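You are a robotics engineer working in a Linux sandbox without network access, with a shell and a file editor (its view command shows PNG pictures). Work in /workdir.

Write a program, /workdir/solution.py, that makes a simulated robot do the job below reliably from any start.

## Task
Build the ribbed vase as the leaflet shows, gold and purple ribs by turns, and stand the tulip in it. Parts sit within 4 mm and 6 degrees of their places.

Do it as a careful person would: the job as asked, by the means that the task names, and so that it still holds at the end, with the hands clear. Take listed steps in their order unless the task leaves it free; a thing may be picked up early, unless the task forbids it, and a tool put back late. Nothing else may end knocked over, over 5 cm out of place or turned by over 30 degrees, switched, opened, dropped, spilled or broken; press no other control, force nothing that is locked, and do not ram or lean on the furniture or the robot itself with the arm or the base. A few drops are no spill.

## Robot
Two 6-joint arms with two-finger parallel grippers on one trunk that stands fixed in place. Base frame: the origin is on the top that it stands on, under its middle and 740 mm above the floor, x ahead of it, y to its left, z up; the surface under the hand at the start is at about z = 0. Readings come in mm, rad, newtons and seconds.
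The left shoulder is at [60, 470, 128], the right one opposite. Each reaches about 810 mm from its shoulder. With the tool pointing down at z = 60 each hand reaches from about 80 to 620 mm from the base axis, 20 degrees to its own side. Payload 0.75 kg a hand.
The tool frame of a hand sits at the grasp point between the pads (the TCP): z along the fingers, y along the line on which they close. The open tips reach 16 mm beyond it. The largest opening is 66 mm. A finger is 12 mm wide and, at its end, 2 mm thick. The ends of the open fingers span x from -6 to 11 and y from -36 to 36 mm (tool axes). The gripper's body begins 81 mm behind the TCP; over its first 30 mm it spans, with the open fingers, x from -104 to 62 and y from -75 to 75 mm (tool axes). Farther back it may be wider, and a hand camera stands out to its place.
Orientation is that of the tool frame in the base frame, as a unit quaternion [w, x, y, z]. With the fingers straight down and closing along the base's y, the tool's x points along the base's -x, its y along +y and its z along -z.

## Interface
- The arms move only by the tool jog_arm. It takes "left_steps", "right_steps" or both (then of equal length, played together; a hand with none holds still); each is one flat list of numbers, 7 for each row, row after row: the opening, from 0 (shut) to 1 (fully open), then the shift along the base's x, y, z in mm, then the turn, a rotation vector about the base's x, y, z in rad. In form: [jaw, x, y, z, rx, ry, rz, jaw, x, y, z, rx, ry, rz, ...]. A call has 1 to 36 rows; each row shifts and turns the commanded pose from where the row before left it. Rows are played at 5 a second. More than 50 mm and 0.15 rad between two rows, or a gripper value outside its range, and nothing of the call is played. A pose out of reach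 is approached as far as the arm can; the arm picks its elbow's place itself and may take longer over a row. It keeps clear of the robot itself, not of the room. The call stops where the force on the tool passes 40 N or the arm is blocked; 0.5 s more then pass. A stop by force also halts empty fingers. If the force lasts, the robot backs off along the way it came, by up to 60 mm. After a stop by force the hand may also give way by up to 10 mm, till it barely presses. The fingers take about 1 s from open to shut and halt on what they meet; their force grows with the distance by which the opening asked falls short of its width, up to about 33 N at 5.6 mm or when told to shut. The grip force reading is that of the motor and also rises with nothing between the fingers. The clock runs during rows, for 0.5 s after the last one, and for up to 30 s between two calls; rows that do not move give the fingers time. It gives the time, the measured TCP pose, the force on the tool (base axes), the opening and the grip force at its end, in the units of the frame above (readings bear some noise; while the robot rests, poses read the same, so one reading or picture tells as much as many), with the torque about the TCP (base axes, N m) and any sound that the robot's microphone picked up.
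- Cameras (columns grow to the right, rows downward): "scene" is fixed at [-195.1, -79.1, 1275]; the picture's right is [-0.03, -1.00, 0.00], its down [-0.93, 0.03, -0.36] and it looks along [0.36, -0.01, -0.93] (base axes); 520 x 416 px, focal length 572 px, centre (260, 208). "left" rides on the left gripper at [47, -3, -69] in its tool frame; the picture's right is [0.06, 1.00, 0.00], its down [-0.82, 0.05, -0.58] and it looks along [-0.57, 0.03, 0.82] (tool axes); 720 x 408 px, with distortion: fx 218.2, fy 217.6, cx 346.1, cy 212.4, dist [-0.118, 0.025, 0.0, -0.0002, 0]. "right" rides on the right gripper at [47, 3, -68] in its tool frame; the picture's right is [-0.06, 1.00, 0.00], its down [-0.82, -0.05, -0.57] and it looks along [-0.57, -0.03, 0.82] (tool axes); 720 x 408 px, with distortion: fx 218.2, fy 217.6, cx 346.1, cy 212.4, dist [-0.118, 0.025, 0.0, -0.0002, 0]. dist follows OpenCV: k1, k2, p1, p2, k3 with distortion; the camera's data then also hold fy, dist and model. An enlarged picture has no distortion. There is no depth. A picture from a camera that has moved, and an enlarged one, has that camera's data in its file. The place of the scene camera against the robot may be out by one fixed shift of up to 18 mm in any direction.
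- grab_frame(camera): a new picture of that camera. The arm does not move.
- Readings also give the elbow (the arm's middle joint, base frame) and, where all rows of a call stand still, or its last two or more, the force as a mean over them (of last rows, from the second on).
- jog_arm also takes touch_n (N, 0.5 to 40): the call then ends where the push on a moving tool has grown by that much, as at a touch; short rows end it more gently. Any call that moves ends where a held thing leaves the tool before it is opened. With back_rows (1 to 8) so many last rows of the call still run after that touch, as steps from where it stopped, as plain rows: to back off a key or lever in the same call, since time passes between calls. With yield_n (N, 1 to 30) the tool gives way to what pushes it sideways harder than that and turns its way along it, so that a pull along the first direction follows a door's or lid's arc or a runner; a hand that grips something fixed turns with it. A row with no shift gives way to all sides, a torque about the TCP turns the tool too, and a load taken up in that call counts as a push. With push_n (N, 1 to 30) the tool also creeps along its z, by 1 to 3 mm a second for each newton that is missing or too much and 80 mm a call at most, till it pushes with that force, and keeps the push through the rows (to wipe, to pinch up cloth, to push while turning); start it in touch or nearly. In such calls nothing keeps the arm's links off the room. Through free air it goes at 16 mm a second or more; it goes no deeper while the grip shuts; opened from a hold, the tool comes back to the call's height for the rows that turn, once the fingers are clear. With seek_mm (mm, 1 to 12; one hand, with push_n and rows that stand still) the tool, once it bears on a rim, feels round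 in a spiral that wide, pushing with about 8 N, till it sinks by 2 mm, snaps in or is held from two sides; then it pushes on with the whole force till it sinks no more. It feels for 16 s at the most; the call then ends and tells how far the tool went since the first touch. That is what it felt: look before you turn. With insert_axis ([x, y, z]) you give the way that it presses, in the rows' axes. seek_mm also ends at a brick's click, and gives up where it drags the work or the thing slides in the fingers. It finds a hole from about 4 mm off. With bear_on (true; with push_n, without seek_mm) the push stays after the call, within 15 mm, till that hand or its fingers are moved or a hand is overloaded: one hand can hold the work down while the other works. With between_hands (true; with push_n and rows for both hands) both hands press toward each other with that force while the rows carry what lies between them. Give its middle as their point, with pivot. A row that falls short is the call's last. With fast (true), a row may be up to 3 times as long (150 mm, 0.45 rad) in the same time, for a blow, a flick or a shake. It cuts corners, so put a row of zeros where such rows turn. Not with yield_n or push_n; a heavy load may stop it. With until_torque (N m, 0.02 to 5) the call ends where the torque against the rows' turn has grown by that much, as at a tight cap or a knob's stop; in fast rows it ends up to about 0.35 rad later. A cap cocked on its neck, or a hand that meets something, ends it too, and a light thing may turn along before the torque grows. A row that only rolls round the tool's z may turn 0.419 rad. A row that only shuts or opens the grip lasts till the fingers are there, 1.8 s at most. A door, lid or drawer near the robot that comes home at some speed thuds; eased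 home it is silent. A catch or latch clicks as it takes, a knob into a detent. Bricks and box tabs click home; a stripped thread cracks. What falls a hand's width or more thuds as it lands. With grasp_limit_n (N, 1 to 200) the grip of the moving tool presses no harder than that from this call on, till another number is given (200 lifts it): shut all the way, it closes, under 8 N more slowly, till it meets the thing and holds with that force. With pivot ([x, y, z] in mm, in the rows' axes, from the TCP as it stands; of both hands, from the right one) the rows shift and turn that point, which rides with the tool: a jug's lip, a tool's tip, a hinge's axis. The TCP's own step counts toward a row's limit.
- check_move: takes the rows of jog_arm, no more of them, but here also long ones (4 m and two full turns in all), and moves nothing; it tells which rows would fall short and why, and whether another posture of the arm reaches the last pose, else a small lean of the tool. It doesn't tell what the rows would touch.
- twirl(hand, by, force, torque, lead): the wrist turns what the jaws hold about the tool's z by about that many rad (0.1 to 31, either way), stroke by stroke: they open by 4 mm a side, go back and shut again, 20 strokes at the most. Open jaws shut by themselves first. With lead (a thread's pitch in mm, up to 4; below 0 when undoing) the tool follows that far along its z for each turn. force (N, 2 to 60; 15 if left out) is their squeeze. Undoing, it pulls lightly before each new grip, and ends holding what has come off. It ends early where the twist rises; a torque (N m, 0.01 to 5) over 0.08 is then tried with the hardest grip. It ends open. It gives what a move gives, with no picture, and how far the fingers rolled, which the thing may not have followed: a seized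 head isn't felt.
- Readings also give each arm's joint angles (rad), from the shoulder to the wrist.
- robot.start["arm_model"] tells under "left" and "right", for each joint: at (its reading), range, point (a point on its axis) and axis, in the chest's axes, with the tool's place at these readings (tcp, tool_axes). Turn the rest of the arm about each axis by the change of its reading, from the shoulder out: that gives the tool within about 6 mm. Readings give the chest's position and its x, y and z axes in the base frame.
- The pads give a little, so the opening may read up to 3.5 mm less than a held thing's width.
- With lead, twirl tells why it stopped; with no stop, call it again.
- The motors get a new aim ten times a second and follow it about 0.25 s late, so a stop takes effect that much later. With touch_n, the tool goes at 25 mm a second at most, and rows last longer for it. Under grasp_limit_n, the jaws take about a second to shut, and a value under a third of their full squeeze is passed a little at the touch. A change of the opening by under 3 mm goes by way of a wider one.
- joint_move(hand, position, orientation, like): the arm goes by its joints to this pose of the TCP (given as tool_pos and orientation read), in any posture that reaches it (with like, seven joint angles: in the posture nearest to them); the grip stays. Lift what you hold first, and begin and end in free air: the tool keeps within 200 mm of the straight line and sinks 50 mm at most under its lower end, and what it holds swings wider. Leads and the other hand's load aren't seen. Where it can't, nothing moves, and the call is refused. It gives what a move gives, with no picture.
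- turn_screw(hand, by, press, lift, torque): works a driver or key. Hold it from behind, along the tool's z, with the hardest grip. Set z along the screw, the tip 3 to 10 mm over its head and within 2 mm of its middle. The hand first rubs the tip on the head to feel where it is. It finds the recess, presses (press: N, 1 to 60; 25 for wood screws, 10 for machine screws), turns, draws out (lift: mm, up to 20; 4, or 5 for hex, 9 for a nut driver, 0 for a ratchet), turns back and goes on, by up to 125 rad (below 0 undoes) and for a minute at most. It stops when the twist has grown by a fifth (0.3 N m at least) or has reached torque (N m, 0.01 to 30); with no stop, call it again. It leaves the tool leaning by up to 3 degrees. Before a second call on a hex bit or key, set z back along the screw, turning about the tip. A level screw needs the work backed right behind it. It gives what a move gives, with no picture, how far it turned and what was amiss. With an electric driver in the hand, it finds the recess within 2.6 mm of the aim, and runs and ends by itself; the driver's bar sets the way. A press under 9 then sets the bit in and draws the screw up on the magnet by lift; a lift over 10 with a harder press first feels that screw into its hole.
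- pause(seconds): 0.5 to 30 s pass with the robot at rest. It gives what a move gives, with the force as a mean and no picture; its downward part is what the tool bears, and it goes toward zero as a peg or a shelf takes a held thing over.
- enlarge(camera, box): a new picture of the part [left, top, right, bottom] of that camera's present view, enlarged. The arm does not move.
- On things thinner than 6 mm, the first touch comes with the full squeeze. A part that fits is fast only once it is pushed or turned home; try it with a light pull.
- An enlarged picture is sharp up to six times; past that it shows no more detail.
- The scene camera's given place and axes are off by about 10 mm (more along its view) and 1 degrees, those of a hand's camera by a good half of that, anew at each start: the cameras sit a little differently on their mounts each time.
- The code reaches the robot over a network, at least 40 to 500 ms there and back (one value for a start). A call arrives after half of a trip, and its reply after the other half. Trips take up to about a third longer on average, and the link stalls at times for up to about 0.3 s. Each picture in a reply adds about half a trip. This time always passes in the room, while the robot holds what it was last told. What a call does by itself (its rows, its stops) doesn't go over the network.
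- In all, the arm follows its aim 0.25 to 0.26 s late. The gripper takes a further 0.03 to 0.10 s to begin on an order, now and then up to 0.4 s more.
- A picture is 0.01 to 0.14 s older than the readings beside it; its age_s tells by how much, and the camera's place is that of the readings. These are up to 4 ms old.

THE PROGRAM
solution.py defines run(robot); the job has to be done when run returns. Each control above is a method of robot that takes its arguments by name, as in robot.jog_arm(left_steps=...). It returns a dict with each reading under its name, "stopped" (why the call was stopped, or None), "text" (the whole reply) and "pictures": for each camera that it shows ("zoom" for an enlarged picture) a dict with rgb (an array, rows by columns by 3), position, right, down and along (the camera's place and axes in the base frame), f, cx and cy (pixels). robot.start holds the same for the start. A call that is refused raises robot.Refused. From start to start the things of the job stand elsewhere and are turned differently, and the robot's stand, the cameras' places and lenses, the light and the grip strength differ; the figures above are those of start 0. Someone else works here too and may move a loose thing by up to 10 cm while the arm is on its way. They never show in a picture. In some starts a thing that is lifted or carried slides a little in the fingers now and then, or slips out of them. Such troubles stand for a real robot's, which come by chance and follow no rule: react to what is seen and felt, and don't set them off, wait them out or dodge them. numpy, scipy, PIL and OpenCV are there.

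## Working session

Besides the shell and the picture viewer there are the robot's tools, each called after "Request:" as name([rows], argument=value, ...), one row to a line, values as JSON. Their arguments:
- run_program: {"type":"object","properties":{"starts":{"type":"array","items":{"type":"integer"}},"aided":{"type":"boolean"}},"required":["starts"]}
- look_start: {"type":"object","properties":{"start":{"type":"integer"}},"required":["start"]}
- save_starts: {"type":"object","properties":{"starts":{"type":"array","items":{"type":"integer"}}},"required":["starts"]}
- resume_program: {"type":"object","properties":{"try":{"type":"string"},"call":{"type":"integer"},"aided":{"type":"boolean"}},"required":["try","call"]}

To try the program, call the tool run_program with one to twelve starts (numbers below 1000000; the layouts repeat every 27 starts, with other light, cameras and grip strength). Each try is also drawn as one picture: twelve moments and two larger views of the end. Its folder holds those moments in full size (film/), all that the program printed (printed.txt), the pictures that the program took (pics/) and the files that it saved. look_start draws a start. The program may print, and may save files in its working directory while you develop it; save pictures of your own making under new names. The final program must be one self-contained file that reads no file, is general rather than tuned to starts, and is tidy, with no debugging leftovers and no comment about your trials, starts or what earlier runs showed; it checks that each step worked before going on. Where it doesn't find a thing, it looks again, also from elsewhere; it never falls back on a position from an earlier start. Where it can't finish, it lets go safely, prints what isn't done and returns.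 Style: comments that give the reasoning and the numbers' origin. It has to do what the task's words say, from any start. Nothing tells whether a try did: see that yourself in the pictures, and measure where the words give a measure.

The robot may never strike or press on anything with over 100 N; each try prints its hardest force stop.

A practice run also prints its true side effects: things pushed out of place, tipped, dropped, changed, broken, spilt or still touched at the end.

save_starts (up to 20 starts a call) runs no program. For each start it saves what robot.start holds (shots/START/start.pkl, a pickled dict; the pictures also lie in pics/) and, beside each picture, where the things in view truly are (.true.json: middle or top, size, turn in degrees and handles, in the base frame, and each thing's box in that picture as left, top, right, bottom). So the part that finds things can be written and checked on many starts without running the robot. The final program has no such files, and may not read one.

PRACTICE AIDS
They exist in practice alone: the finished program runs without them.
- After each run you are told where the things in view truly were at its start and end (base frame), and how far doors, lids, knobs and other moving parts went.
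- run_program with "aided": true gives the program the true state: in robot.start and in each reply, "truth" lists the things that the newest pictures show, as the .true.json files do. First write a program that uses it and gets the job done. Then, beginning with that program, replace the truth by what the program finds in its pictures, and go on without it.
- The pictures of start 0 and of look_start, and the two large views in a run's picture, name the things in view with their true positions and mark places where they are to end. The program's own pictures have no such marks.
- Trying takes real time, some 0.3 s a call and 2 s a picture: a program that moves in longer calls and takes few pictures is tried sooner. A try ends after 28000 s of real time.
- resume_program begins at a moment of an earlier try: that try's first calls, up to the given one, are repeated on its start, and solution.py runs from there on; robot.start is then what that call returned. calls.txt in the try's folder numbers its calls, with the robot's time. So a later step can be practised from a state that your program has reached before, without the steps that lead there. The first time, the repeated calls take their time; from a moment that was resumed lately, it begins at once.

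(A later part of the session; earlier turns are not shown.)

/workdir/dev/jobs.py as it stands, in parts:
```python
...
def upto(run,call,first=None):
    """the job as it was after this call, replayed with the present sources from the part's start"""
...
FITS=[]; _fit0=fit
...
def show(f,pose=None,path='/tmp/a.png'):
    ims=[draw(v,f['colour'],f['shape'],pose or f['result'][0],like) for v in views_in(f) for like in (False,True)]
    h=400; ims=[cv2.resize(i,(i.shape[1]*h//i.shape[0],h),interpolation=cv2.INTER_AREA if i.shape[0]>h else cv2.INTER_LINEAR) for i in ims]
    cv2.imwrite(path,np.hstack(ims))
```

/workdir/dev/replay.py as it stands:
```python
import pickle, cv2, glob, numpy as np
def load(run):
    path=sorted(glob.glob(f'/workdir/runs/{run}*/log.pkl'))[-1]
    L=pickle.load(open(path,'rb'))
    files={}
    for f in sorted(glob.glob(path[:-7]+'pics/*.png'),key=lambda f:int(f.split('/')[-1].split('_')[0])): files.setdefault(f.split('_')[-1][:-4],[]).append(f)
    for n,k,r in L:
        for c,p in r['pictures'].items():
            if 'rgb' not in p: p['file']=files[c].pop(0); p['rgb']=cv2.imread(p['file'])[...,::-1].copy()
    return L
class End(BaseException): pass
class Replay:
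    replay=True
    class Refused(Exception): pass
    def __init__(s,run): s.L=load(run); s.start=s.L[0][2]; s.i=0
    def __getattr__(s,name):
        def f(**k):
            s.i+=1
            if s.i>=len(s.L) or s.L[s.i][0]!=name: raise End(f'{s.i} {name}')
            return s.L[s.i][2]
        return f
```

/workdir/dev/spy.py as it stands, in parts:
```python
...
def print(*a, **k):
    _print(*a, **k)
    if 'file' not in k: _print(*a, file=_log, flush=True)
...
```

```bash
cd /workdir && sed -n 340,670p src/e_job.py
```

```text
        for choice, cost, stops in ways:
            qs = list(itertools.takewhile(lambda q: q is not None, (arm.solve(tool, 0.04) for tool, _ in stops)))
            if len(qs) == len(stops) and abs(np.diff(qs, axis=0)).max() < 1.0:
                candidates.append((-cost - max(map(arm.awkwardness, qs)), (choice, qs, [gap for _, gap in stops])))

        def penalty(way):
            _, qs, gaps = way
            room = 7.0
            for q, gap in zip(qs + [(a + b) / 2 for a, b in zip(qs, qs[1:])], gaps + gaps[1:]):
                hand, fore = limb(arm, q, gap)
                # Fingertips may brush the table, which they cannot push away.
                room = min(room, hand.gap_to(things), 2 * hand.gap_to(FLOOR) + 4, fore.gap_to(things + FLOOR) - 8)
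                if room < 0:
                    return math.inf
            return 1.5 * (7 - room) + 5 * max(0, 2 - room)

        score, way = best_of(candidates, penalty)
        return score, way and way[0]

    def holds(self, part, pose, source):
        """The ways to get hold of a part that has this pose, in the source seat if any; the surest grasps first."""
        if part is self.held and pose is part.pose:
            yield self.hold._replace(score=0, tool=self.grip.inv())
            return
        lift, things = (source.gate[2] if source else 40) * EZ, self.scenery(part)
        for grasp, arm in itertools.product(sorted(part.kind.grasps, key=lambda g: g.cost), self.arms):
            if clear := clear_of(part.shape, grasp):
                tools = [(spin @ grasp.tool, pose @ spin @ grasp.tool) for spin in part.kind.spins]
                # What lies loose is best taken from straight above.
                ways = [(spun, (not source) * 5 * (1 + tool.R[2, 2]),
                         [(backed(tool, clear), grasp.opening), (tool, grasp.opening), (tool.shifted(lift), grasp.width)])
                        for spun, tool in tools if tool.R[2, 2] < -0.2]
                score, spun = self.rate(arm, ways, things)
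                if spun:
                    yield Hold(score, arm, grasp, spun, clear)

    def plan(self, part, holds, seat):
        """The best way to bring a part straight to a seat with one of these holds; or None."""
        best, things = None, self.scenery(part)
        for hold in holds:
            arm, grasp, ways = hold.arm, hold.grasp, []
            bound = hold.score - grasp.cost - 6 * self.failures[arm, grasp, seat.name]
            if best and -grasp.cost <= best.score:
                break
            if best and bound <= best.score:
                continue
            for spin in part.kind.spins:
                home = seat.pose @ spin @ hold.tool
                gate = home.shifted(seat.gate)
                # A hand that is there already should not swing round for a small gain.
                cost = min(4 * norm(arm.pose().to(home)[3:]), 2) if arm is self.holder else 0
                # A purple rib gets between the gold ones only over their tops or from farther out.
                if part.kind is PURPLE and seat.name in SLOT_ANGLES:
                    cost += 12 * all(arm.solve(gate.shifted(d)) is None for d in (100 * EZ, 60 * heading(seat.name)))
                for drop in seat.drops:
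                    end = home.shifted(drop * EZ)
                    ways.append(((spin, drop), cost + drop / 8, [(gate, grasp.width), (home.shifted(0, 0, seat.gate[2] - 6), grasp.width),
                                                                 (end, grasp.release), (backed(end, hold.clear), grasp.release)]))
            score, way = self.rate(arm, ways, things)
            if way and (not best or bound + score > best.score):
                best = Plan(bound + score, hold, seat, *way)
        return best

    def meeting(self, part, *holds):
        """The best (score, pose) for a part in the air at which both hands can hold it, pointing at each other."""
        tools = {hold.arm: hold.tool for hold in holds}
        left, right = (tools[arm] for arm in self.arms)
        across = unit(right.R[:, 2] - left.R[:, 2])
        side = unit(np.cross(across, max(left.R.T, key=lambda axis: -abs(axis @ across))))
        frame = Pose((left.p + right.p) / 2, np.column_stack([side, across, np.cross(side, across)]))
        candidates = []
        for x, z, yaw, roll in itertools.product((220, 290, 360), (210, 280), (-25, 0, 25), range(0, 360, 30)):
            pose = self.arms[0].base() @ Pose((x, 0, z), about(EZ, yaw) @ about(EY, roll)) @ frame.inv()
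            stops = [(hold.arm, hold.arm.solve(backed(pose @ hold.tool, by), 0.2)) for hold in holds for by in (0, hold.clear)]
            if all(q is not None for _, q in stops):
                candidates.append((-max(arm.awkwardness(q) for arm, q in stops) - abs(yaw) / 50, (pose, stops)))
        things = self.scenery(part) + FLOOR

        def penalty(candidate):
            pose, stops = candidate
            limbs = [limb(arm, q, MAX_GAP) for arm, q in stops]
            room = min(t.gap_to(things) for t in [Thing(part.shape, pose)] + sum(limbs, []))
            return 0 if min(room, limbs[0][1].gap_to(limbs[2]), limbs[2][1].gap_to(limbs[0])) > 25 else math.inf

        score, candidate = best_of(candidates, penalty)
        return score, candidate and candidate[0]

    def plan_handover(self, part, holds, seat):
        """The best way to pass a part to the other hand, so that this can bring it to a seat; or None."""
        holds, pairs = list(holds), []
        for grasp, arm in itertools.product(part.kind.grasps, self.arms):
            givers, clear = [hold for hold in holds if hold.arm is not arm], clear_of(part.shape, grasp)
            put = givers and clear and self.plan(part, [Hold(0, arm, grasp, grasp.tool, clear)], seat)
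            for giver, spin in itertools.product(givers if put else [], part.kind.spins[::3]):
                if giver.tool.R[:, 2] @ spin.R @ grasp.tool.R[:, 2] < 0.3:
                    failed = self.failures[giver.arm, giver.grasp, "air"] + self.failures[arm, grasp, "air"]
                    pairs.append((giver.score - giver.grasp.cost / 8 + put.score - 3 * failed,
                                  (giver, put.hold._replace(tool=spin @ grasp.tool))))
        poses = {}

        def penalty(pair):
            room = room_between(*pair)
            if room < 8 or len(poses) > 25:
                return math.inf
            score, poses[pair] = self.meeting(part, *pair)
            return 0.4 * max(0, 16 - room) - score

        score, pair = best_of(pairs, penalty)
        return pair and Plan(score, pair[0], Seat("air", poses[pair], [], 0 * EZ), Pose(), 0, pair[1])

    def choose(self, part, seat):
        """Straight to the seat; else by way of the other hand; else first to a place where it can be taken anew."""
        holds = itertools.tee(self.holds(part, part.pose, part.seat), 1)[0]

        def reach(goal):
            best = self.plan(part, copy.copy(holds), goal)
            if not best or best.score < POOR:
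                other = self.plan_handover(part, copy.copy(holds), goal)
                best = other if other and (not best or other.score - 3 > best.score) else best
            return best

        best = reach(seat)
        if not best and not part.seat:
            rests = [part.origin] if part.origin else (
                rest for rest in self.clearings(part, part.kind.lying[0]) if self.plan(part, self.holds(part, rest.pose, None), seat))
            best = next(filter(None, map(reach, rests)), None)
        if not best:
            part.doubt = True
            raise Trouble(f"no grasp brings the {part.name} to its place")
        return best

    # ---- handling

    def take(self, part, hold):
        """Shut the fingers on a part, which the other hand may be holding."""
        arm, grasp, kind, giver = hold.arm, hold.grasp, part.kind, self.holder
        if not giver:
            self.park(self.other(arm))
        arm.jaw = grasp.opening / MAX_GAP
        self.go(arm, backed(part.pose @ hold.tool, hold.clear))
        if giver:
            part.pose = giver.pose() @ self.grip
        spread, pivot = ((0.4, 0.4, 0.4, 2, 1, 1), Pose(part.pose.p)) if part.seat else ((2, 2, 0.7, 1, 1, 1.5), None)
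        pose, share = fit([self.look(arm, part)], kind.colour, kind.face, part.pose, spread, pivot)
        if share < 0.35:
            part.doubt = True
            raise Trouble(f"the {part.name} is not where it was")
        part.pose = resting(part.shape, pose)
        tool = part.pose @ hold.tool
        self.glide(arm, backed(tool, hold.clear - 8), 5)
        self.glide(arm, backed(tool, 14), 8)
        self.glide(arm, backed(tool, 5), 4)
        self.glide(arm, tool, 3, bool(part.seat or giver))
        if part.seat or giver:
            arm.settle(tool, within=0.8, tries=2)
        there = norm(arm.pose().p - tool.p) < 5
        if there:
            arm.set_jaw(0)
        # The pads give by about a tenth of a wide part's width.
        if not there or abs(arm.gap() - 0.95 * grasp.width) > 2 + 0.04 * grasp.width:
            self.release(hold, grasp.opening)
            part.doubt = True
            raise Trouble(f"the fingers missed the {part.name}")
        given, self.hold, self.held = self.hold, hold, part
        # Shutting, the fingers square the part to themselves.
        self.grip = squared(arm.pose().inv() @ part.pose, hold.tool)
        if given:
            self.release(given, given.grasp.release)
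            self.park(giver)

    def lift(self):
        arm, part = self.holder, self.held
        tool, rise, part.seat = arm.pose(), (part.seat.gate[2] if part.seat else 40) * EZ, None
        self.glide(arm, tool.shifted(rise / 2), 3, False)
        self.glide(arm, tool.shifted(rise), 6, False)

    def release(self, hold, gap):
        hold.arm.set_jaw(gap)
        tool = hold.arm.pose()
        self.glide(hold.arm, backed(tool, 20), 4)
        self.glide(hold.arm, backed(tool, hold.clear), 8)

    def let_go(self, seat):
        hold, part = self.hold, self.held
        # With the push taken off first, the hand does not jump as the fingers open.
        self.glide(hold.arm, hold.arm.pose(), 4, False)
        self.hold = self.held = None
        part.pose, part.seat, part.doubt = seat.pose, seat if seat.entries else None, True
        self.release(hold, hold.grasp.release)

    def miss(self, home):
        """Where the held part's tip is against its place at this pose of the tool."""
        tip = self.grip(self.held.kind.tip)
        return self.holder.pose()(tip) - home(tip)

    def sink(self, home, level, aside=np.zeros(2)):
        """Down to a level over home or to a stop. The command leads by 6 mm at most, which makes about 10 N."""
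        stalls = 0
        while stalls < 2 and (now := self.miss(home))[2] > level + 1:
            # The seat guides the part, and the hand goes with it.
            across = aside + np.clip(now[:2] - aside, -1, 1)
            self.glide(self.holder, home.shifted(across, max(now[2] - 6, level - 1)), 2, False)
            stalls = stalls + 1 if now[2] - self.miss(home)[2] < 0.8 else 0
        return self.miss(home)[2]

    def lower(self, plan, offsets):
        """Lower the held part into its seat; True once it is in. After a miss it is back at the gate."""
        arm, seat = self.holder, plan.seat
        home, tip, aside = seat.pose @ plan.spin @ self.grip.inv(), self.grip(self.held.kind.tip), np.zeros(2)
        self.go(arm, home.shifted(seat.gate))
        self.glide(arm, home.shifted(0, 0, seat.gate[2] - 6), 6)
        for entry, level in zip(seat.entries, seat.entries[1:] + [plan.drop or -3]):
            for aside in [aside + seat.pose.R[:2, :2] @ o for o in offsets]:
                if self.miss(home)[2] > entry + 10:
                    self.glide(arm, home.shifted(aside, entry + 7), 4)
                arm.settle(home.shifted(aside, entry + 3.5), tip, 0.6)
                self.glide(arm, home.shifted(aside, entry - 3), 2, False)
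                # Heights are good to 2 mm, so only a part that sinks by over twice that has gone in.
                if self.sink(home, max(level, entry - 18), aside) < entry - 4.5:
                    break
                self.glide(arm, home.shifted(aside, entry + 6), 3, False)
            else:
                self.glide(arm, home.shifted(aside, seat.gate[2] - 6), 5, False)
                self.glide(arm, home.shifted(seat.gate), 6)
                return False
            while (height := self.miss(home)[2]) > level + 32:
                self.glide(arm, home.shifted(aside, max(height - 25, level + 14)), 5)
        self.sink(home, level, aside)
        return True

    def insert(self, plan, seat_for):
        """Bring the held part into the plan's seat and let it go there."""
        part, to_vase = self.held, plan.seat.name == seat_for().name
        for spread in (1.2, 1.8, 2.5):
            self.go(self.holder, plan.seat.pose.shifted(plan.seat.gate) @ plan.spin @ self.grip.inv())
            self.measure_grip(to_vase and part.name not in ("collar", "tulip"))
            self.park(self.other(self.holder))
            plan = self.plan(part, self.holds(part, part.pose, None), seat_for() if to_vase else plan.seat)
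            if plan is None:
                raise Trouble(f"the {part.name} has slid too far in the fingers")
            if self.lower(plan, [vec(0, 0)] + [spread * heading(a)[:2] for a in (0, 180, 90, 270)]):
                return self.let_go(plan.seat)
        raise Trouble(f"the {part.name} does not go in")

    def hand_over(self, plan):
        part, taker = self.held, plan.taker
        self.park(taker.arm)
        self.go(self.holder, plan.seat.pose @ self.grip.inv())
        self.measure_grip(False)
        if room_between(self.hold._replace(tool=self.grip.inv()), taker) < 5:
            raise Trouble(f"the {part.name} has slid too far in the fingers")
        self.take(part, taker)

    def lay(self, plan):
        """Lay the held part on the mat."""
        arm, home = self.holder, plan.seat.pose @ plan.spin @ self.grip.inv()
        self.go(arm, home.shifted(plan.seat.gate))
        self.glide(arm, home.shifted(0, 0, 12), 6)
        self.glide(arm, home.shifted(0, 0, plan.drop), 3, False)
        self.let_go(plan.seat)

    def set_down(self):
        """Lay the held part on a clear stretch of the mat, turned as it is."""
        part = self.held
        for seat in self.clearings(part, Pose(R=self.holder.pose().R @ self.grip.R)):
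            if plan := self.plan(part, self.holds(part, part.pose, None), seat):
                return self.lay(plan)

    def put(self, part, seat_for):
        """Bring a part to its place in the vase; `seat_for` tells where that is by now."""
        play = 1
        self.failures.clear()
        for _ in range(12):
            plan = None
            try:
                if not self.held and part.doubt:
                    self.find(part)
                seat, pressing = seat_for(), False
                if part.seat and part.seat.name == seat.name:
                    beside, above, lean = part.offset(seat)
                    if beside < play and abs(above) < 3.5 and lean < 6:
                        return
                    # Pulled out of the foot, a rib jams and lifts it; so it is only ever pressed farther in.
                    pressing, play = part.shape is GOLD.shape and above < 12, 1.5
                plan = self.choose(part, seat)
                if not self.held:
                    self.take(part, plan.hold)
                    if pressing:
                        self.sink(seat.pose @ self.grip.inv(), -3)
                        self.let_go(seat)
                        continue
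                    self.lift()
                if plan.taker:
                    self.hand_over(plan)
                elif plan.seat.entries:
                    self.insert(plan, seat_for)
                else:
                    self.lay(plan)
            except Trouble as trouble:
                print(trouble)
                for hold in filter(None, (plan.hold, plan.taker) if plan else ()):
                    self.failures[hold.arm, hold.grasp, plan.seat.name] += 1
        raise Trouble(f"the {part.name} is not in its place")

    def build(self):
        self.survey()
        # The leaflet: gold ribs, then purple ones between them, the tube, the collar, the tulip.
        for part, angle in zip(self.parts, (270, 30, 150, 90, 330, 210)):
            self.put(part, functools.partial(self.slot, angle))
        for part in self.parts[6:]:
            self.put(part, functools.partial(self.middle_seat, part))

    def leave(self):
        if self.held:
            self.set_down()
        for arm in self.arms:
            if arm is not self.holder:
                self.park(arm)


def run(robot):
    job = Job(robot)
    for step in (job.build, job.leave):
        try:
            step()
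        except Trouble as trouble:
            print("not done:", trouble)
```

```bash
cd /workdir && cat dev/spy.py dev/build.sh dev/drop.py | cut -c1-260; cat dev/jobs.py
```

```text
# ======================= development only: truth against estimate
_log = open('spy.txt', 'w')
_print = print
def print(*a, **k):
    _print(*a, **k)
    if 'file' not in k: _print(*a, file=_log, flush=True)
def _truth(job, name):
    ts = [t for t in job._seen.values()] if False else job.link.state.get("truth") or []
    if isinstance(ts, dict): ts = ts.get("things", [])
    return [t for t in ts if name in t["name"]]
def _cmp(job, part, pose):
    base = job.arms[1].base()
    F = np.round(-base.p / 5) * 5 * [1, 1, 0]; F[0] = round((F[0] - 15) / 50) * 50 + 15; F[1] = round(F[1] / 50) * 50
    c = pose(part.shape.centre)
    for t in _truth(job, "board"):
        if abs(t["centre"][0] - 25 - F[0]) < 6: F = vec(t["centre"][0] - 25, t["centre"][1], 0)
    key = {"gold": "gold vase rib", "purple": "purple vase rib", "teal": "tube", "yellow": "collar", "tulip": "tulip"}[part.kind.colour]
    ts = _truth(job, key)
    if not ts: return f"est {c} (no truth)"
    t = min(ts, key=lambda t: norm(vec(t["centre"]) - F - c))
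    tilt = math.degrees(math.acos(min(1, pose.R[2, 2]))); yaw = math.degrees(math.atan2(pose.R[1, 0], pose.R[0, 0]))
    return f"est {c} err {c - vec(t['centre']) + F} tilt {tilt:.0f}/{t['tilt']} yaw {yaw:.0f}/{t['yaw']:.0f}"
def _wrap(name, after):
    f = getattr(Job, name)
    def g(job, *a, **k):
        before = (job.held, job.grip)
        if name == 'lower': job._mark = len(job.link.robot.log)
        r = f(job, *a, **k)
        text = after(job, r, before, *a)
        if text: print(f"[{job.link.state['time_s']:.0f} #{len(job.link.robot.log) - 1}] {name} {text}", file=_log, flush=True)
        return r
    setattr(Job, name, g)
_shares = []
_fit = fit
def fit(*a, **k):
    r = _fit(*a, **k); _shares.append(round(float(r[1]), 2)); return r
def _sh():
    s = _shares[-4:]; _shares.clear(); return s
_wrap("survey", lambda j, r, b: f"fixes {[len(a.fixes) for a in j.arms]} leaflet {j.furniture[-1].pose.p} " + " | ".join(_cmp(j, p, p.pose) if p.pose else "none" for p in j.parts[-2:]) + str(_sh()))
_wrap("measure_foot", lambda j, r, b: f"{j.foot.pose.p[:2]} {np.degrees(rotvec(j.foot.pose.R))[2]:.1f} {_sh()} true {[(t['centre'][:2], t['yaw']) for t in _truth(j, 'foot') + _truth(j, 'board')]}")
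_wrap("measure", lambda j, r, b, p: f"{p.name} {r} {_cmp(j, p, p.pose)} {_sh()}" + (f" off {vec(p.offset(p.seat))}" if p.seat else ""))
_wrap("choose", lambda j, r, b, p, s: f"{p.name} {r.hold.arm.side}>{r.seat.name} score {r.score:.0f} at {r.hold.grasp.tool.p} z {r.hold.grasp.tool.R[:, 2]} drop {r.drop}")
_wrap("take", lambda j, r, b, p, h: f"gap {h.arm.gap()} {_sh()} slip {h.tool.to(j.grip.inv()) * vec(1, 1, 1, 57, 57, 57)}")
_wrap("measure_grip", lambda j, r, b, s: f"{_cmp(j, j.held, j.held.pose)} tip moved {j.grip(j.held.kind.tip) - b[1](j.held.kind.tip)} turned {np.degrees(b[1].to(j.grip)[3:])} {_sh()}")
_wrap("lower", lambda j, r, b, plan, o: f"{r} {_cmp(j, j.held, j.holder.pose() @ j.grip)} calls {len(j.link.robot.log) - j._mark}")

# checkpoints, so that resume_program can go on from the start of any part
import pickle as _pk, sys as _sys, types as _types, os as _os
_mod = _types.ModuleType("sol"); _sys.modules["sol"] = _mod
for _c in (Pose, View, Arm, Link, Shape, Thing, Part, Seat, Job, Hold, Grasp):
    _c.__module__ = "sol"; setattr(_mod, _c.__name__, _c)
_named = {k: v for k, v in globals().items() if isinstance(v, (Shape, Kind))}
_named.update({k + ".shape": v.shape for k, v in list(_named.items()) if isinstance(v, Kind)})
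class _P(_pk.Pickler):
    def persistent_id(s, o):
        if isinstance(o, Link): return "link"
        return next((k for k, v in _named.items() if v is o), None) if isinstance(o, (Shape, Kind)) else None
_put = Job.put
def _saving_put(job, part, *a):
    n = len(job.link.robot.log) - 1; job.failures.clear()
    _P(open(f"job{n}.pkl", "wb")).dump((job.__dict__, {k: v for k, v in job.link.state.items() if k != "pictures"}))
    print(f"== {part.name} from call {n}", file=_log, flush=True)
    return _put(job, part, *a)
Job.put = _saving_put
if _os.path.exists("/workdir/dev/resume.txt"):
    _init, _survey = Job.__init__, Job.survey
    def _resumed(job, robot):
        link = Link(robot)
        class U(_pk.Unpickler):
            def persistent_load(s, k): return link if k == "link" else _named[k]
        d, state = U(open(open("/workdir/dev/resume.txt").read().strip(), "rb")).load()
        link.state = {**state, **link.state}; job.__dict__.update(d)
    Job.__init__, Job.survey = _resumed, lambda job: None
#!/bin/bash
# usage: dev/build.sh [extra files...]   (always appends the logging tail)
cd /workdir; cat src/[a-e]_*.py "$@" dev/tail.py > solution.py; python3 -m py_compile solution.py && wc -l solution.py


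# ======================= development only: let a part fall
_DROPS = {(322.2, 147.1, 224.1): [(0, 2, 1.0)], (304.1, 182.7, 269.7): [(2, 3, 0.5)], (317.4, 158.2, 225.0): [(4, 3, 0.4)], (305.7, 178.6, 268.1): [(6, 3, 0.3)], (312.9, 166.5, 262.1): [(7, 3, 0.4), (8, 3, 0.4)], (342.4, 240.8, 268.2): [(6, 2, 1.0), (8, 2, 1.0
_follow, _job = Arm.follow, []
_put2 = Job.put
def _put_d(job, part, *a):
    if not _job:
        _job.append(job); job._drops = list(_DROPS.get(tuple(job.link.robot.start["left_tool_pos"]), []))
    job._carry = 0
    return _put2(job, part, *a)
Job.put = _put_d
def _follow_d(arm, path, free=True):
    job = _job and _job[0]
    if job and job.holder is arm:
        job._carry += 1
        for d in job._drops:
            if job.parts[d[0]] is job.held and job._carry == d[1]:
                job._drops.remove(d); k = max(1, int(len(path) * d[2]))
                _follow(arm, path[:k], free); arm.set_jaw(arm.gap() + 10); arm.set_jaw(0)
                print(f"DROPPED {job.held.name} at {(arm.pose() @ job.grip)(job.held.shape.centre)} call {len(job.link.robot.log) - 1}", file=_log, flush=True)
                path = path[k:] or path[-1:]
                break
    return _follow(arm, path, free)
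Arm.follow = _follow_d
exec(open('/workdir/dev/env.py').read())
import types
_mod=types.ModuleType('sol'); sys.modules['sol']=_mod
for _c in (Pose,View,Arm,Link,Shape,Thing,Part,Seat,Job,Hold,Grasp): setattr(_mod,_c.__name__,_c)
_named={k:v for k,v in list(globals().items()) if isinstance(v,(Shape,Kind))}
_named.update({k+'.shape':v.shape for k,v in list(_named.items()) if isinstance(v,Kind)})
def job_at(path):
    link=Link.__new__(Link)
    class U(pickle.Unpickler):
        def persistent_load(s,k): return link if k=='link' else _named[k]
    d,state=U(open(path,'rb')).load(); link.state=state
    j=Job.__new__(Job); j.__dict__.update(d); return j
class Rp:
    class Refused(Exception): pass
    def __init__(s,L,i,stop): s.L,s.i,s.stop=L,i,stop
    def __getattr__(s,name):
        def f(**k):
            if s.i>=s.stop or s.L[s.i+1][0]!=name: raise End(f'{s.i} wants {name}')
            s.i+=1; return s.L[s.i][2]
        return f
_LOGS={}
def upto(run,call,first=None):
    """the job as it was after this call, replayed with the present sources from the part's start"""
    L=_LOGS.setdefault(run,None) or load(run); _LOGS[run]=L
    ns=sorted(int(f.split('job')[-1][:-4]) for f in glob.glob(f'/workdir/runs/{run}/job*.pkl'))
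    k=max(i for i,n in enumerate(ns) if n<=(call if first is None else first)); j=job_at(f'/workdir/runs/{run}/job{ns[k]}.pkl')
    j.link.robot=Rp(L,ns[k],call); part=j.parts[k]
    j.seat_for=functools.partial(j.slot,(270,30,150,90,330,210)[k]) if k<6 else functools.partial(j.middle_seat,part)
    j.part=part
    try: j.put(part,j.seat_for)
    except (End,Trouble) as e: print('replay ended:',e)
    return j
FITS=[]; _fit0=fit
def fit(views,colour,shape,guess,spread,pivot=None):
    r=_fit0(views,colour,shape,guess,spread,pivot)
    FITS.append(dict(by=sys._getframe(1).f_code.co_name,views=[(v,[Thing(b.shape,b.pose) for b in v.blockers]) for v in views],colour=colour,shape=shape,guess=guess,spread=spread,pivot=pivot,result=r)); return r
def show(f,pose=None,path='/tmp/a.png'):
    ims=[draw(v,f['colour'],f['shape'],pose or f['result'][0],like) for v in views_in(f) for like in (False,True)]
    h=400; ims=[cv2.resize(i,(i.shape[1]*h//i.shape[0],h),interpolation=cv2.INTER_AREA if i.shape[0]>h else cv2.INTER_LINEAR) for i in ims]
    cv2.imwrite(path,np.hstack(ims))
```

```bash
cd /workdir && cut -c1-240 runs/023_start105/spy.txt; ls runs/023_start105 runs/023_start105/film; cat dev/env.py dev/calls.py dev/tail.py | cut -c1-220
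```

```text
[40 #18] survey fixes [6, 5] leaflet [204.   0.   0.] est [  62.4 -334.4    7.8] err [ 0.4 -3.4 -4.2] tilt 12/12 yaw 2/-98 | est [128.5 -52.5  18. ] err [ 1.5 -2.5  3. ] tilt 92/89 yaw 39/38[0.29, 0.56, 0.48, 0.34]
== gold rib 1 from call 18
[40 #18] choose gold rib 1 left>270 score -1 at [ 0.  0. 60.] z [ 0.3  0.  -1. ] drop 0
[79 #29] take gap 5.8 [0.94] slip [-0.6  0.  -0.5  0.   0.1  0. ]
[127 #44] measure_foot [-0.3  0.2] 0.0 [0.92, 0.85] true [([215.0, -50.0], -90.0), ([240.0, -50.0], -90.0)]
[127 #44] measure_grip est [ -0.9 -61.1 122.2] err [-0.9 -1.1  0.2] tilt 1/1 yaw -90/-90 tip moved [0.1 0.7 1. ] turned [-0.3  0.4  0.2] [0.95]
[178 #61] lower True est [ -0.1 -41.6  92.6] err [-0.1 -0.6  0.6] tilt 1/1 yaw -90/-90 calls 15
[201 #71] measure gold rib 1 True est [  0.2 -43.7  89.1] err [ 0.2 -1.7  1.1] tilt 1/0 yaw -91/-90 [0.77] off [1.1 1.1 1. ]
[201 #71] choose gold rib 1 right>270 score -0 at [ 0.  0. 60.] z [ 0.  0. -1.] drop 0
[229 #80] take gap 5.6 [1.0] slip [ 0.   0.   0.1  0.  -0.1  0. ]
[262 #93] measure gold rib 1 True est [ -0.1 -42.   88.1] err [-1.1 -0.   0.1] tilt 1/0 yaw -91/-90 [0.96] off [ 0.4 -0.   0.7]
== gold rib 2 from call 93
[262 #93] choose gold rib 2 left>30 score -2 at [ 0.  0. 60.] z [-0.5  0.  -0.9] drop 0
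[296 #104] take gap 5.7 [0.86] slip [ 0.7  0.   0.4 -0.   0.   0. ]
[323 #118] measure_foot [ 0.2 -1. ] 0.4 [0.76, 0.95] true [([215.0, -51.0], -90.0), ([240.0, -50.0], -90.0)]
[323 #118] measure_grip est [ 51.4  29.6 122.4] err [ 0.4 -0.4  0.4] tilt 1/0 yaw 30/30 tip moved [-0.1  1.5 -0.5] turned [-0.5 -0.1  0.1] [0.96]
[363 #131] lower True est [37.  18.8 88.6] err [1.  0.8 0.6] tilt 0/1 yaw 31/30 calls 12
[385 #141] measure gold rib 2 True est [35.6 19.8 89.4] err [-0.4  0.8  1.4] tilt 1/0 yaw 29/30 [0.89] off [0.1 1.2 0.9]
== gold rib 3 from call 141
[385 #141] choose gold rib 3 left>150 score -0 at [ 0.  0. 60.] z [ 0.  0. -1.] drop 0
[405 #149] take gap 5.9 [1.0] slip [ 0.6  0.   0.2  0.  -0.1  0. ]
[435 #163] measure_foot [-0.2 -1.2] 0.2 [0.88, 0.96] true [([215.0, -51.0], -90.0), ([240.0, -50.0], -90.0)]
[435 #163] measure_grip est [-53.   26.9 128.9] err [-2.  -0.1  0.9] tilt 0/0 yaw 150/150 tip moved [ 0.5 -1.1 -0.4] turned [0.1 0.3 0.2] [0.98]
[480 #177] lower True est [-36.6  18.2  89.3] err [-1.6  0.2  1.3] tilt 0/0 yaw 150/150 calls 12
[503 #187] measure gold rib 3 True est [-35.2  20.8  89.7] err [-0.2  1.8  1.7] tilt 0/0 yaw 157/150 [0.81] off [0.3 1.6 0.2]
== purple rib 1 from call 187
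[503 #187] choose purple rib 1 right>air score -12 at [-12.   0.  28.] z [ 0.8  0.  -0.6] drop 0
[542 #197] take gap 5.6 [0.99] slip [ 0.   0.  -1.2  0.  -0.1  0. ]
[586 #209] measure_grip est [  3.   67.4 292.2] err [-1.   0.4  1.2] tilt 11/12 yaw 91/91 tip moved [-2.4 -1.3  3.4] turned [ 0.1 -0.8 -0.2] [0.9]
[619 #221] take gap 5.5 [0.89] slip [-0.4 -0.  -0.3 -0.   0.1  0. ]
[619 #221] choose purple rib 1 left>90 score -4 at [ 0.  0. 80.] z [-0.5  0.  -0.9] drop 0
[653 #234] measure_foot [-0.2 -1.2] 0.2 [0.38, 0.12] true [([215.0, -51.0], -90.0), ([240.0, -50.0], -90.0)]
[653 #234] measure_grip est [ -2.5  60.2 125.6] err [-1.5  6.2  6.6] tilt 1/1 yaw 90/90 tip moved [ 3.  -1.6 -3.3] turned [ 0.2 -0.7 -0.4] [0.59, 0.59, 0.16, 0.59]
[778 #286] lower False est [ -0.7  62.5 105.5] err [-1.7  8.5  4.5] tilt 2/10 yaw 90/89 calls 50
[812 #300] measure_foot [-0.2 -1.2] 0.2 [0.38, 0.03] true [([215.0, -49.0], -90.0), ([240.0, -50.0], -90.0)]
[812 #300] measure_grip est [ -2.9  59.4 110.1] err [-2.9  6.4  7.1] tilt 6/7 yaw 90/89 tip moved [-13.   -1.1   3. ] turned [-0.2 -8.4 -0.1] [0.19, 0.57, 0.16, 0.58]
the purple rib 1 has slid too far in the fingers
no grasp brings the purple rib 1 to its place
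no grasp brings the purple rib 1 to its place
no grasp brings the purple rib 1 to its place
no grasp brings the purple rib 1 to its place
no grasp brings the purple rib 1 to its place
no grasp brings the purple rib 1 to its place
no grasp brings the purple rib 1 to its place
no grasp brings the purple rib 1 to its place
no grasp brings the purple rib 1 to its place
no grasp brings the purple rib 1 to its place
not done: the purple rib 1 is not in its place
runs/023_start105:
calls.txt
film
film.png
job141.pkl
job18.pkl
job187.pkl
job93.pkl
log.pkl
pics
printed.txt
solution.py
spy.txt

runs/023_start105/film:
00_0s.png
01_28s.png
02_62s.png
03_119s.png
04_152s.png
05_193s.png
06_250s.png
07_325s.png
08_408s.png
09_578s.png
10_717s.png
11_895s.png
import sys,glob; sys.path.insert(0,'/workdir/dev')
exec(''.join(open(f).read() for f in sorted(glob.glob('/workdir/src/[a-e]_*.py'))))
from replay import *; from mont import mont
import time,pickle
np.set_printoptions(precision=1,suppress=True,linewidth=220)
class Rb: pass
def calib(run, upto=None):
    """replays the looks of a log through the calibration; gives arms and {call index: view}"""
    L=load(run); rb=Rb(); rb.start=L[0][2]; link=Link(rb)
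    A={h:Arm(link,h) for h in ('left','right')}; V={}; O={h:[] for h in A}
    for h,a in A.items(): a.errors[:2]=[-250,60]; O[h].append(a.place_view(View(rb.start['pictures'][h]),8))
    for i,(n,k,r) in enumerate(L):
        if i==0: continue
        if upto and i>upto: break
        link.state.update(r)
        if n in('grab_frame','enlarge') and k['camera']!='scene':
            h=k['camera']; a=A[h]; v=a.place_view(View(r['pictures'][h if n=='grab_frame' else 'zoom']),1 if len(O[h])<7 else 0)
            v.side=h; v.q={s:b.joints() for s,b in A.items()}; v.gap={s:b.gap() for s,b in A.items()}; v.zoom=n=='enlarge'; v.truth=r.get('truth'); V[i]=v
            if len(O[h])<7:
                O[h].append(v)
                if len(O[h])==7: a.finger_points=finger_edge_points(O[h],a.read_mount); a.refit()
    return L,A,V
def plane(v,frame,x0,x1,y0,y1,s):
    X,Y=np.meshgrid(np.arange(x0,x1,1/s),np.arange(y0,y1,1/s))
    uv=v.pixels(frame(np.stack([X,Y,0*X],-1))).astype(np.float32)
    return cv2.remap(np.ascontiguousarray(v.rgb[...,::-1]),uv[...,0],uv[...,1],cv2.INTER_CUBIC)
def fits(run):
    F=pickle.load(open(sorted(glob.glob(f'/workdir/runs/{run}*/fits.pkl'))[-1],'rb'))
    return F
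def kind_of(colour): return {k.colour:k for k in (GOLD,PURPLE,TUBE,COLLAR,TULIP)}.get(colour)
def views_in(f):
    for v,b in f['views']: v.blockers=b
    return [v for v,b in f['views']]
def draw(v,colour,shape,pose,like=False):
    L=likeness(v,colour)
    im=np.ascontiguousarray(v.rgb[...,::-1]) if not like else np.dstack([(L*255).astype(np.uint8)]*3)
    im=im.copy(); pts,out,miss,clear,px=edges_near(v,L,pose,shape,3.0)
    for p,m,c in zip(v.pixels(pts),miss,clear):
        cv2.circle(im,(int(round(p[0])),int(round(p[1]))),1,(0,255,0) if c>.5 and abs(m)<.8+px else (0,0,255) if c>.5 else (255,128,0),-1)
    return im
# usage: calls.py run side from to [thing]
import sys,pickle,glob,numpy as np
np.set_printoptions(precision=1,suppress=True,linewidth=220)
L=pickle.load(open(sorted(glob.glob(f'/workdir/runs/{sys.argv[1]}*/log.pkl'))[-1],'rb')); h=sys.argv[2]
for i in range(int(sys.argv[3]),min(int(sys.argv[4])+1,len(L))):
    n,k,r=L[i]; st=k.get(h+'_steps')
    s=f"{i} {r.get('time_s',0):.0f} {n[:4]}"
    if st: a=np.array(st).reshape(-1,7); s+=f" n{len(a)} d{a[:,1:4].sum(0)}"
    if h+'_tool_pos' in r and n=='jog_arm': s+=f" p{np.array(r[h+'_tool_pos'])} F{np.array(r[h+'_wrist_force'])} g{r[h+'_finger_gap']}"
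    if r.get('stopped'): s+=' STOP '+r['stopped']
    for key in r:
        if 'sound' in key or 'heard' in key: s+=f' {key}={r[key]}'
    for t in r.get('truth') or []:
        if any(w in t['name'] for w in sys.argv[5:]) and (t['centre'][2]>86 or 'rib' not in t['name'] or t['tilt']>2): s+=f" | {t['name'][:6]} {np.array(t['centre'],int)} {t['yaw']:.0f} {t['tilt']}"
    print(s)


# ======================= development only
import pickle as _pickle
np.set_printoptions(precision=1, suppress=True, linewidth=200)
class _Rec:
    def __init__(s, robot):
        s._r = robot; s.start = robot.start; s.Refused = robot.Refused; s.log = []; s.add('start', {}, robot.start)
    def add(s, n, k, r):
        s.log.append((n, k, {**r, 'pictures': {c: {a: b for a, b in p.items() if a != 'rgb'} for c, p in r['pictures'].items()}}))
    def __getattr__(s, name):
        def f(**k):
            r = getattr(s._r, name)(**k); s.add(name, k, r); return r
        return f
_run = run
def run(robot):
    if type(robot).__name__ == 'Replay': return _run(robot)
    rec = _Rec(robot)
    try: _run(rec)
    finally: _pickle.dump(rec.log, open('log.pkl', 'wb'))
```

```bash
cd /workdir && python3 dev/calls.py 023_start105 left 209 262 purple | cut -c1-200; cat > /tmp/t1.py <<'E'
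exec(open('/workdir/dev/jobs.py').read())
j=upto('023_start105',234)
for f in FITS: print(f['by'],f['colour'],round(f['result'][1],2))
f=[f for f in FITS if f['by']=='measure_grip'][-4]
show(f)
pickle.dump(1,open('/tmp/x','wb'))
E
rm -f /tmp/a.png; python3 /tmp/t1.py
```

```text
209 0 enla | purple [219  17 291] 91 12
210 594 jog_ n26 d[-72.3 -40.2  33.7] p[218.7  45.  344.6] F[ 2.6 -4.6  5. ] g26.1 | purple [219  17 291] 91 12
211 0 grab | purple [219  17 291] 91 12
212 0 enla | purple [219  17 291] 91 12
213 598 jog_ n7 d[ 1.1 -3.9 -7.3] p[219.1  42.3 336.6] F[-2.4  4.1 -4.3] g26.1 | purple [219  17 291] 91 12
214 600 jog_ n9 d[  0.5 -15.9 -17.2] p[219.2  26.6 318.7] F[-2.9  6.7 -6.4] g26.1 | purple [219  17 291] 91 12
215 603 jog_ n7 d[ 0.4 -6.3 -6.8] p[219.7  19.9 310.8] F[-0.5  1.6 -1.9] g26.1 | purple [219  17 291] 91 12
216 605 jog_ n6 d[ 0.1 -3.3 -3.4] p[219.6  16.2 307.3] F[ 1.4 -2.4  1.3] g26.1 | purple [219  17 291] 91 12
217 606 jog_ n2 d[0. 0. 0.] p[219.8  16.3 307.4] F[-2.2  0.4  0.4] g5.8 | purple [219  17 291] 91 12
218 608 jog_ p[219.9  16.3 307.5] F[ 0.   1.7 -0.1] g5.5 | purple [219  17 291] 90 12
219 610 jog_ p[220.   16.3 307.8] F[-1.   0.9 -0.2] g5.5 | purple [219  17 292] 90 12
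220 613 jog_ p[220.1  16.4 308.3] F[-0.9  0.4  0.5] g5.5 | purple [219  17 292] 90 12
221 619 jog_ p[220.3  16.4 308.6] F[ 0.3 -0.7 -0.8] g5.5 | purple [219  17 292] 90 12
222 623 jog_ n16 d[  -3.5  -18.5 -169.1] p[213.9   1.8 137.3] F[-1.9  7.1  0.2] g5.5 | purple [214   5 117] 90 1
223 0 grab | purple [214   5 117] 90 1
224 634 jog_ p[214.5   0.7 139.5] F[ 0.4  2.8 -0.2] g5.5 | purple [214   4 119] 90 1
225 0 grab | purple [214   4 119] 90 1
226 0 enla | purple [214   4 119] 90 1
227 645 jog_ p[214.7   0.5 139.9] F[-0.6  1.  -0.2] g5.5 | purple [214   4 119] 90 1
228 653 jog_ p[214.8   0.5 139.9] F[0.7 0.6 0. ] g5.5 | purple [214   4 119] 90 1
229 0 grab | purple [214   4 119] 90 1
230 0 enla | purple [214   4 119] 90 1
231 0 grab | purple [214   4 119] 90 1
232 0 enla | purple [214   4 119] 90 1
233 0 grab | purple [214   4 119] 90 1
234 0 enla | purple [214   4 119] 90 1
235 664 jog_ p[214.8   0.5 139.9] F[-0.3  0.  -0.2] g5.5 | purple [215   4 119] 90 1
236 672 jog_ p[214.8   0.5 139.8] F[-0.8  0.4 -0.4] g5.5 | purple [215   4 119] 90 1
237 674 jog_ n8 d[ 1.9 -4.8 -1.3] p[216.6  -2.9 137.4] F[-0.1  0.3  0.3] g5.5 | purple [216   1 117] 90 1
238 677 jog_ n9 d[  0.6 -17.2  -5.7] p[217.5 -19.9 131.3] F[-2.9  6.2  0. ] g5.5 | purple [217 -16 111] 90 1
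239 679 jog_ n6 d[-0.3 -0.2 -6.4] p[216.9 -19.7 124.8] F[-2.   3.9  0.5] g5.5 | purple [217 -16 104] 89 1
240 681 jog_ n5 d[-0.1 -0.3 -3.6] p[217.6 -20.7 123.9] F[-0.9  2.2  2. ] g5.5 | purple [218 -17 103] 89 1
241 683 jog_ n5 d[-0.4  0.3 -1.3] p[217.3 -21.1 123.8] F[ 1.4 -3.3  5. ] g5.5 | purple [217 -17 103] 90 1
242 685 jog_ n5 d[-0.3  0.4 -1.3] p[216.9 -21.2 123.7] F[-1.6  5.3  0.8] g5.5 | purple [217 -18 103] 89 1
243 686 jog_ n5 d[-0.1  0.5 -1.2] p[217.  -21.  123.7] F[ 0.7 -1.6  4.5] g5.5 | purple [217 -18 103] 89 1
244 688 jog_ n5 d[-0.2  0.4 -1.2] p[216.7 -20.8 123.7] F[-1.4  3.9  1.5] g5.5 | purple [217 -17 103] 90 1
245 691 jog_ n9 d[-0.1  0.2 -7.7] p[217.6 -22.6 123.4] F[ 2.1 -2.8 10.5] g5.5 | purple [218 -19 103] 90 1
246 693 jog_ n8 d[ 1. -1.  3.] p[217.5 -23.4 123.5] F[ 1.9 -4.5 11.6] g5.5 | purple [218 -19 103] 90 1
247 696 jog_ n8 d[0.  0.  0.1] p[217.5 -23.4 123.5] F[-0.4 -0.6  6.4] g5.5 | purple [218 -19 103] 90 1
248 698 jog_ n6 d[-0.9  1.1  5.9] p[216.8 -22.2 123.6] F[ 3.  -7.7  6.4] g5.5 | purple [217 -18 103] 90 1
249 700 jog_ n6 d[-0.   1.2 -2.5] p[216.5 -21.7 123.5] F[ 3.4 -7.2  9.4] g5.5 | purple [217 -18 103] 90 1
250 702 jog_ n5 d[ 0.1  1.3 -1.1] p[216.5 -20.3 123.3] F[0.1 0.  4. ] g5.5 | purple [217 -17 103] 90 1
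251 704 jog_ n5 d[ 0.1  0.6 -1. ] p[216.4 -19.6 123.2] F[-1.   2.8  3.4] g5.5 | purple [216 -16 103] 90 1
252 706 jog_ n5 d[ 0.1  0.3 -1. ] p[216.7 -19.4 123.2] F[ 0.2 -3.6  8.2] g5.5 | purple [217 -16 103] 90 1
253 707 jog_ n5 d[-0.   0.2 -1. ] p[216.6 -19.4 123.2] F[-0.8  1.7  5.7] g5.5 | purple [217 -16 103] 90 1
254 710 jog_ n9 d[-0.1  0.2 -7.4] p[217.5 -20.9 123. ] F[ 0.5 -0.4 11.2] g5.5 | purple [218 -17 103] 90 1
255 712 jog_ n8 d[ 1.  -1.   2.5] p[217.4 -21.3 123.1] F[-0.3 -2.6 10.1] g5.5 | purple [217 -17 103] 89 1
256 715 jog_ n8 d[-0.1  0.   0.1] p[217.2 -21.4 123. ] F[-0.9 -0.9  9.6] g5.5 | purple [217 -18 103] 90 1
257 717 jog_ n5 d[-0.8  1.   6.3] p[216.6 -18.9 123.2] F[-0.4 -2.7  6.1] g5.5 | purple [217 -15 103] 89 1
258 718 jog_ n5 d[-0.  -2.4 -2.4] p[216.9 -19.7 123.1] F[-2.3  5.   5.5] g5.5 | purple [217 -16 103] 90 1
259 720 jog_ n5 d[-0.1 -0.7 -1. ] p[217.2 -20.6 123. ] F[-1.4  2.4  7.1] g5.5 | purple [217 -17 103] 90 1
260 722 jog_ n5 d[-0.3 -0.3 -0.9] p[217.  -21.8 123. ] F[0.3 3.3 8.7] g5.5 | purple [217 -17 103] 90 2
261 724 jog_ n5 d[-0.2  0.2 -0.9] p[216.9 -22.  123. ] F[ 1.2 -1.3 11.7] g5.5 | purple [217 -18 103] 90 2
262 726 jog_ n5 d[-0.1  0.3 -0.9] p[217. -22. 123.] F[-1.9  4.3  6.2] g5.5 | purple [217 -18 103] 89 2
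replay ended: 234 wants jog_arm
take purple 0.99
measure_grip purple 0.9
take purple 0.89
measure_foot marble 0.38
measure_foot holes 0.12
measure_grip purple 0.59
measure_grip purple 0.59
measure_grip purple 0.59
measure_grip purple 0.59
measure_grip purple 0.59
measure_grip purple 0.16
measure_grip purple 0.59
```

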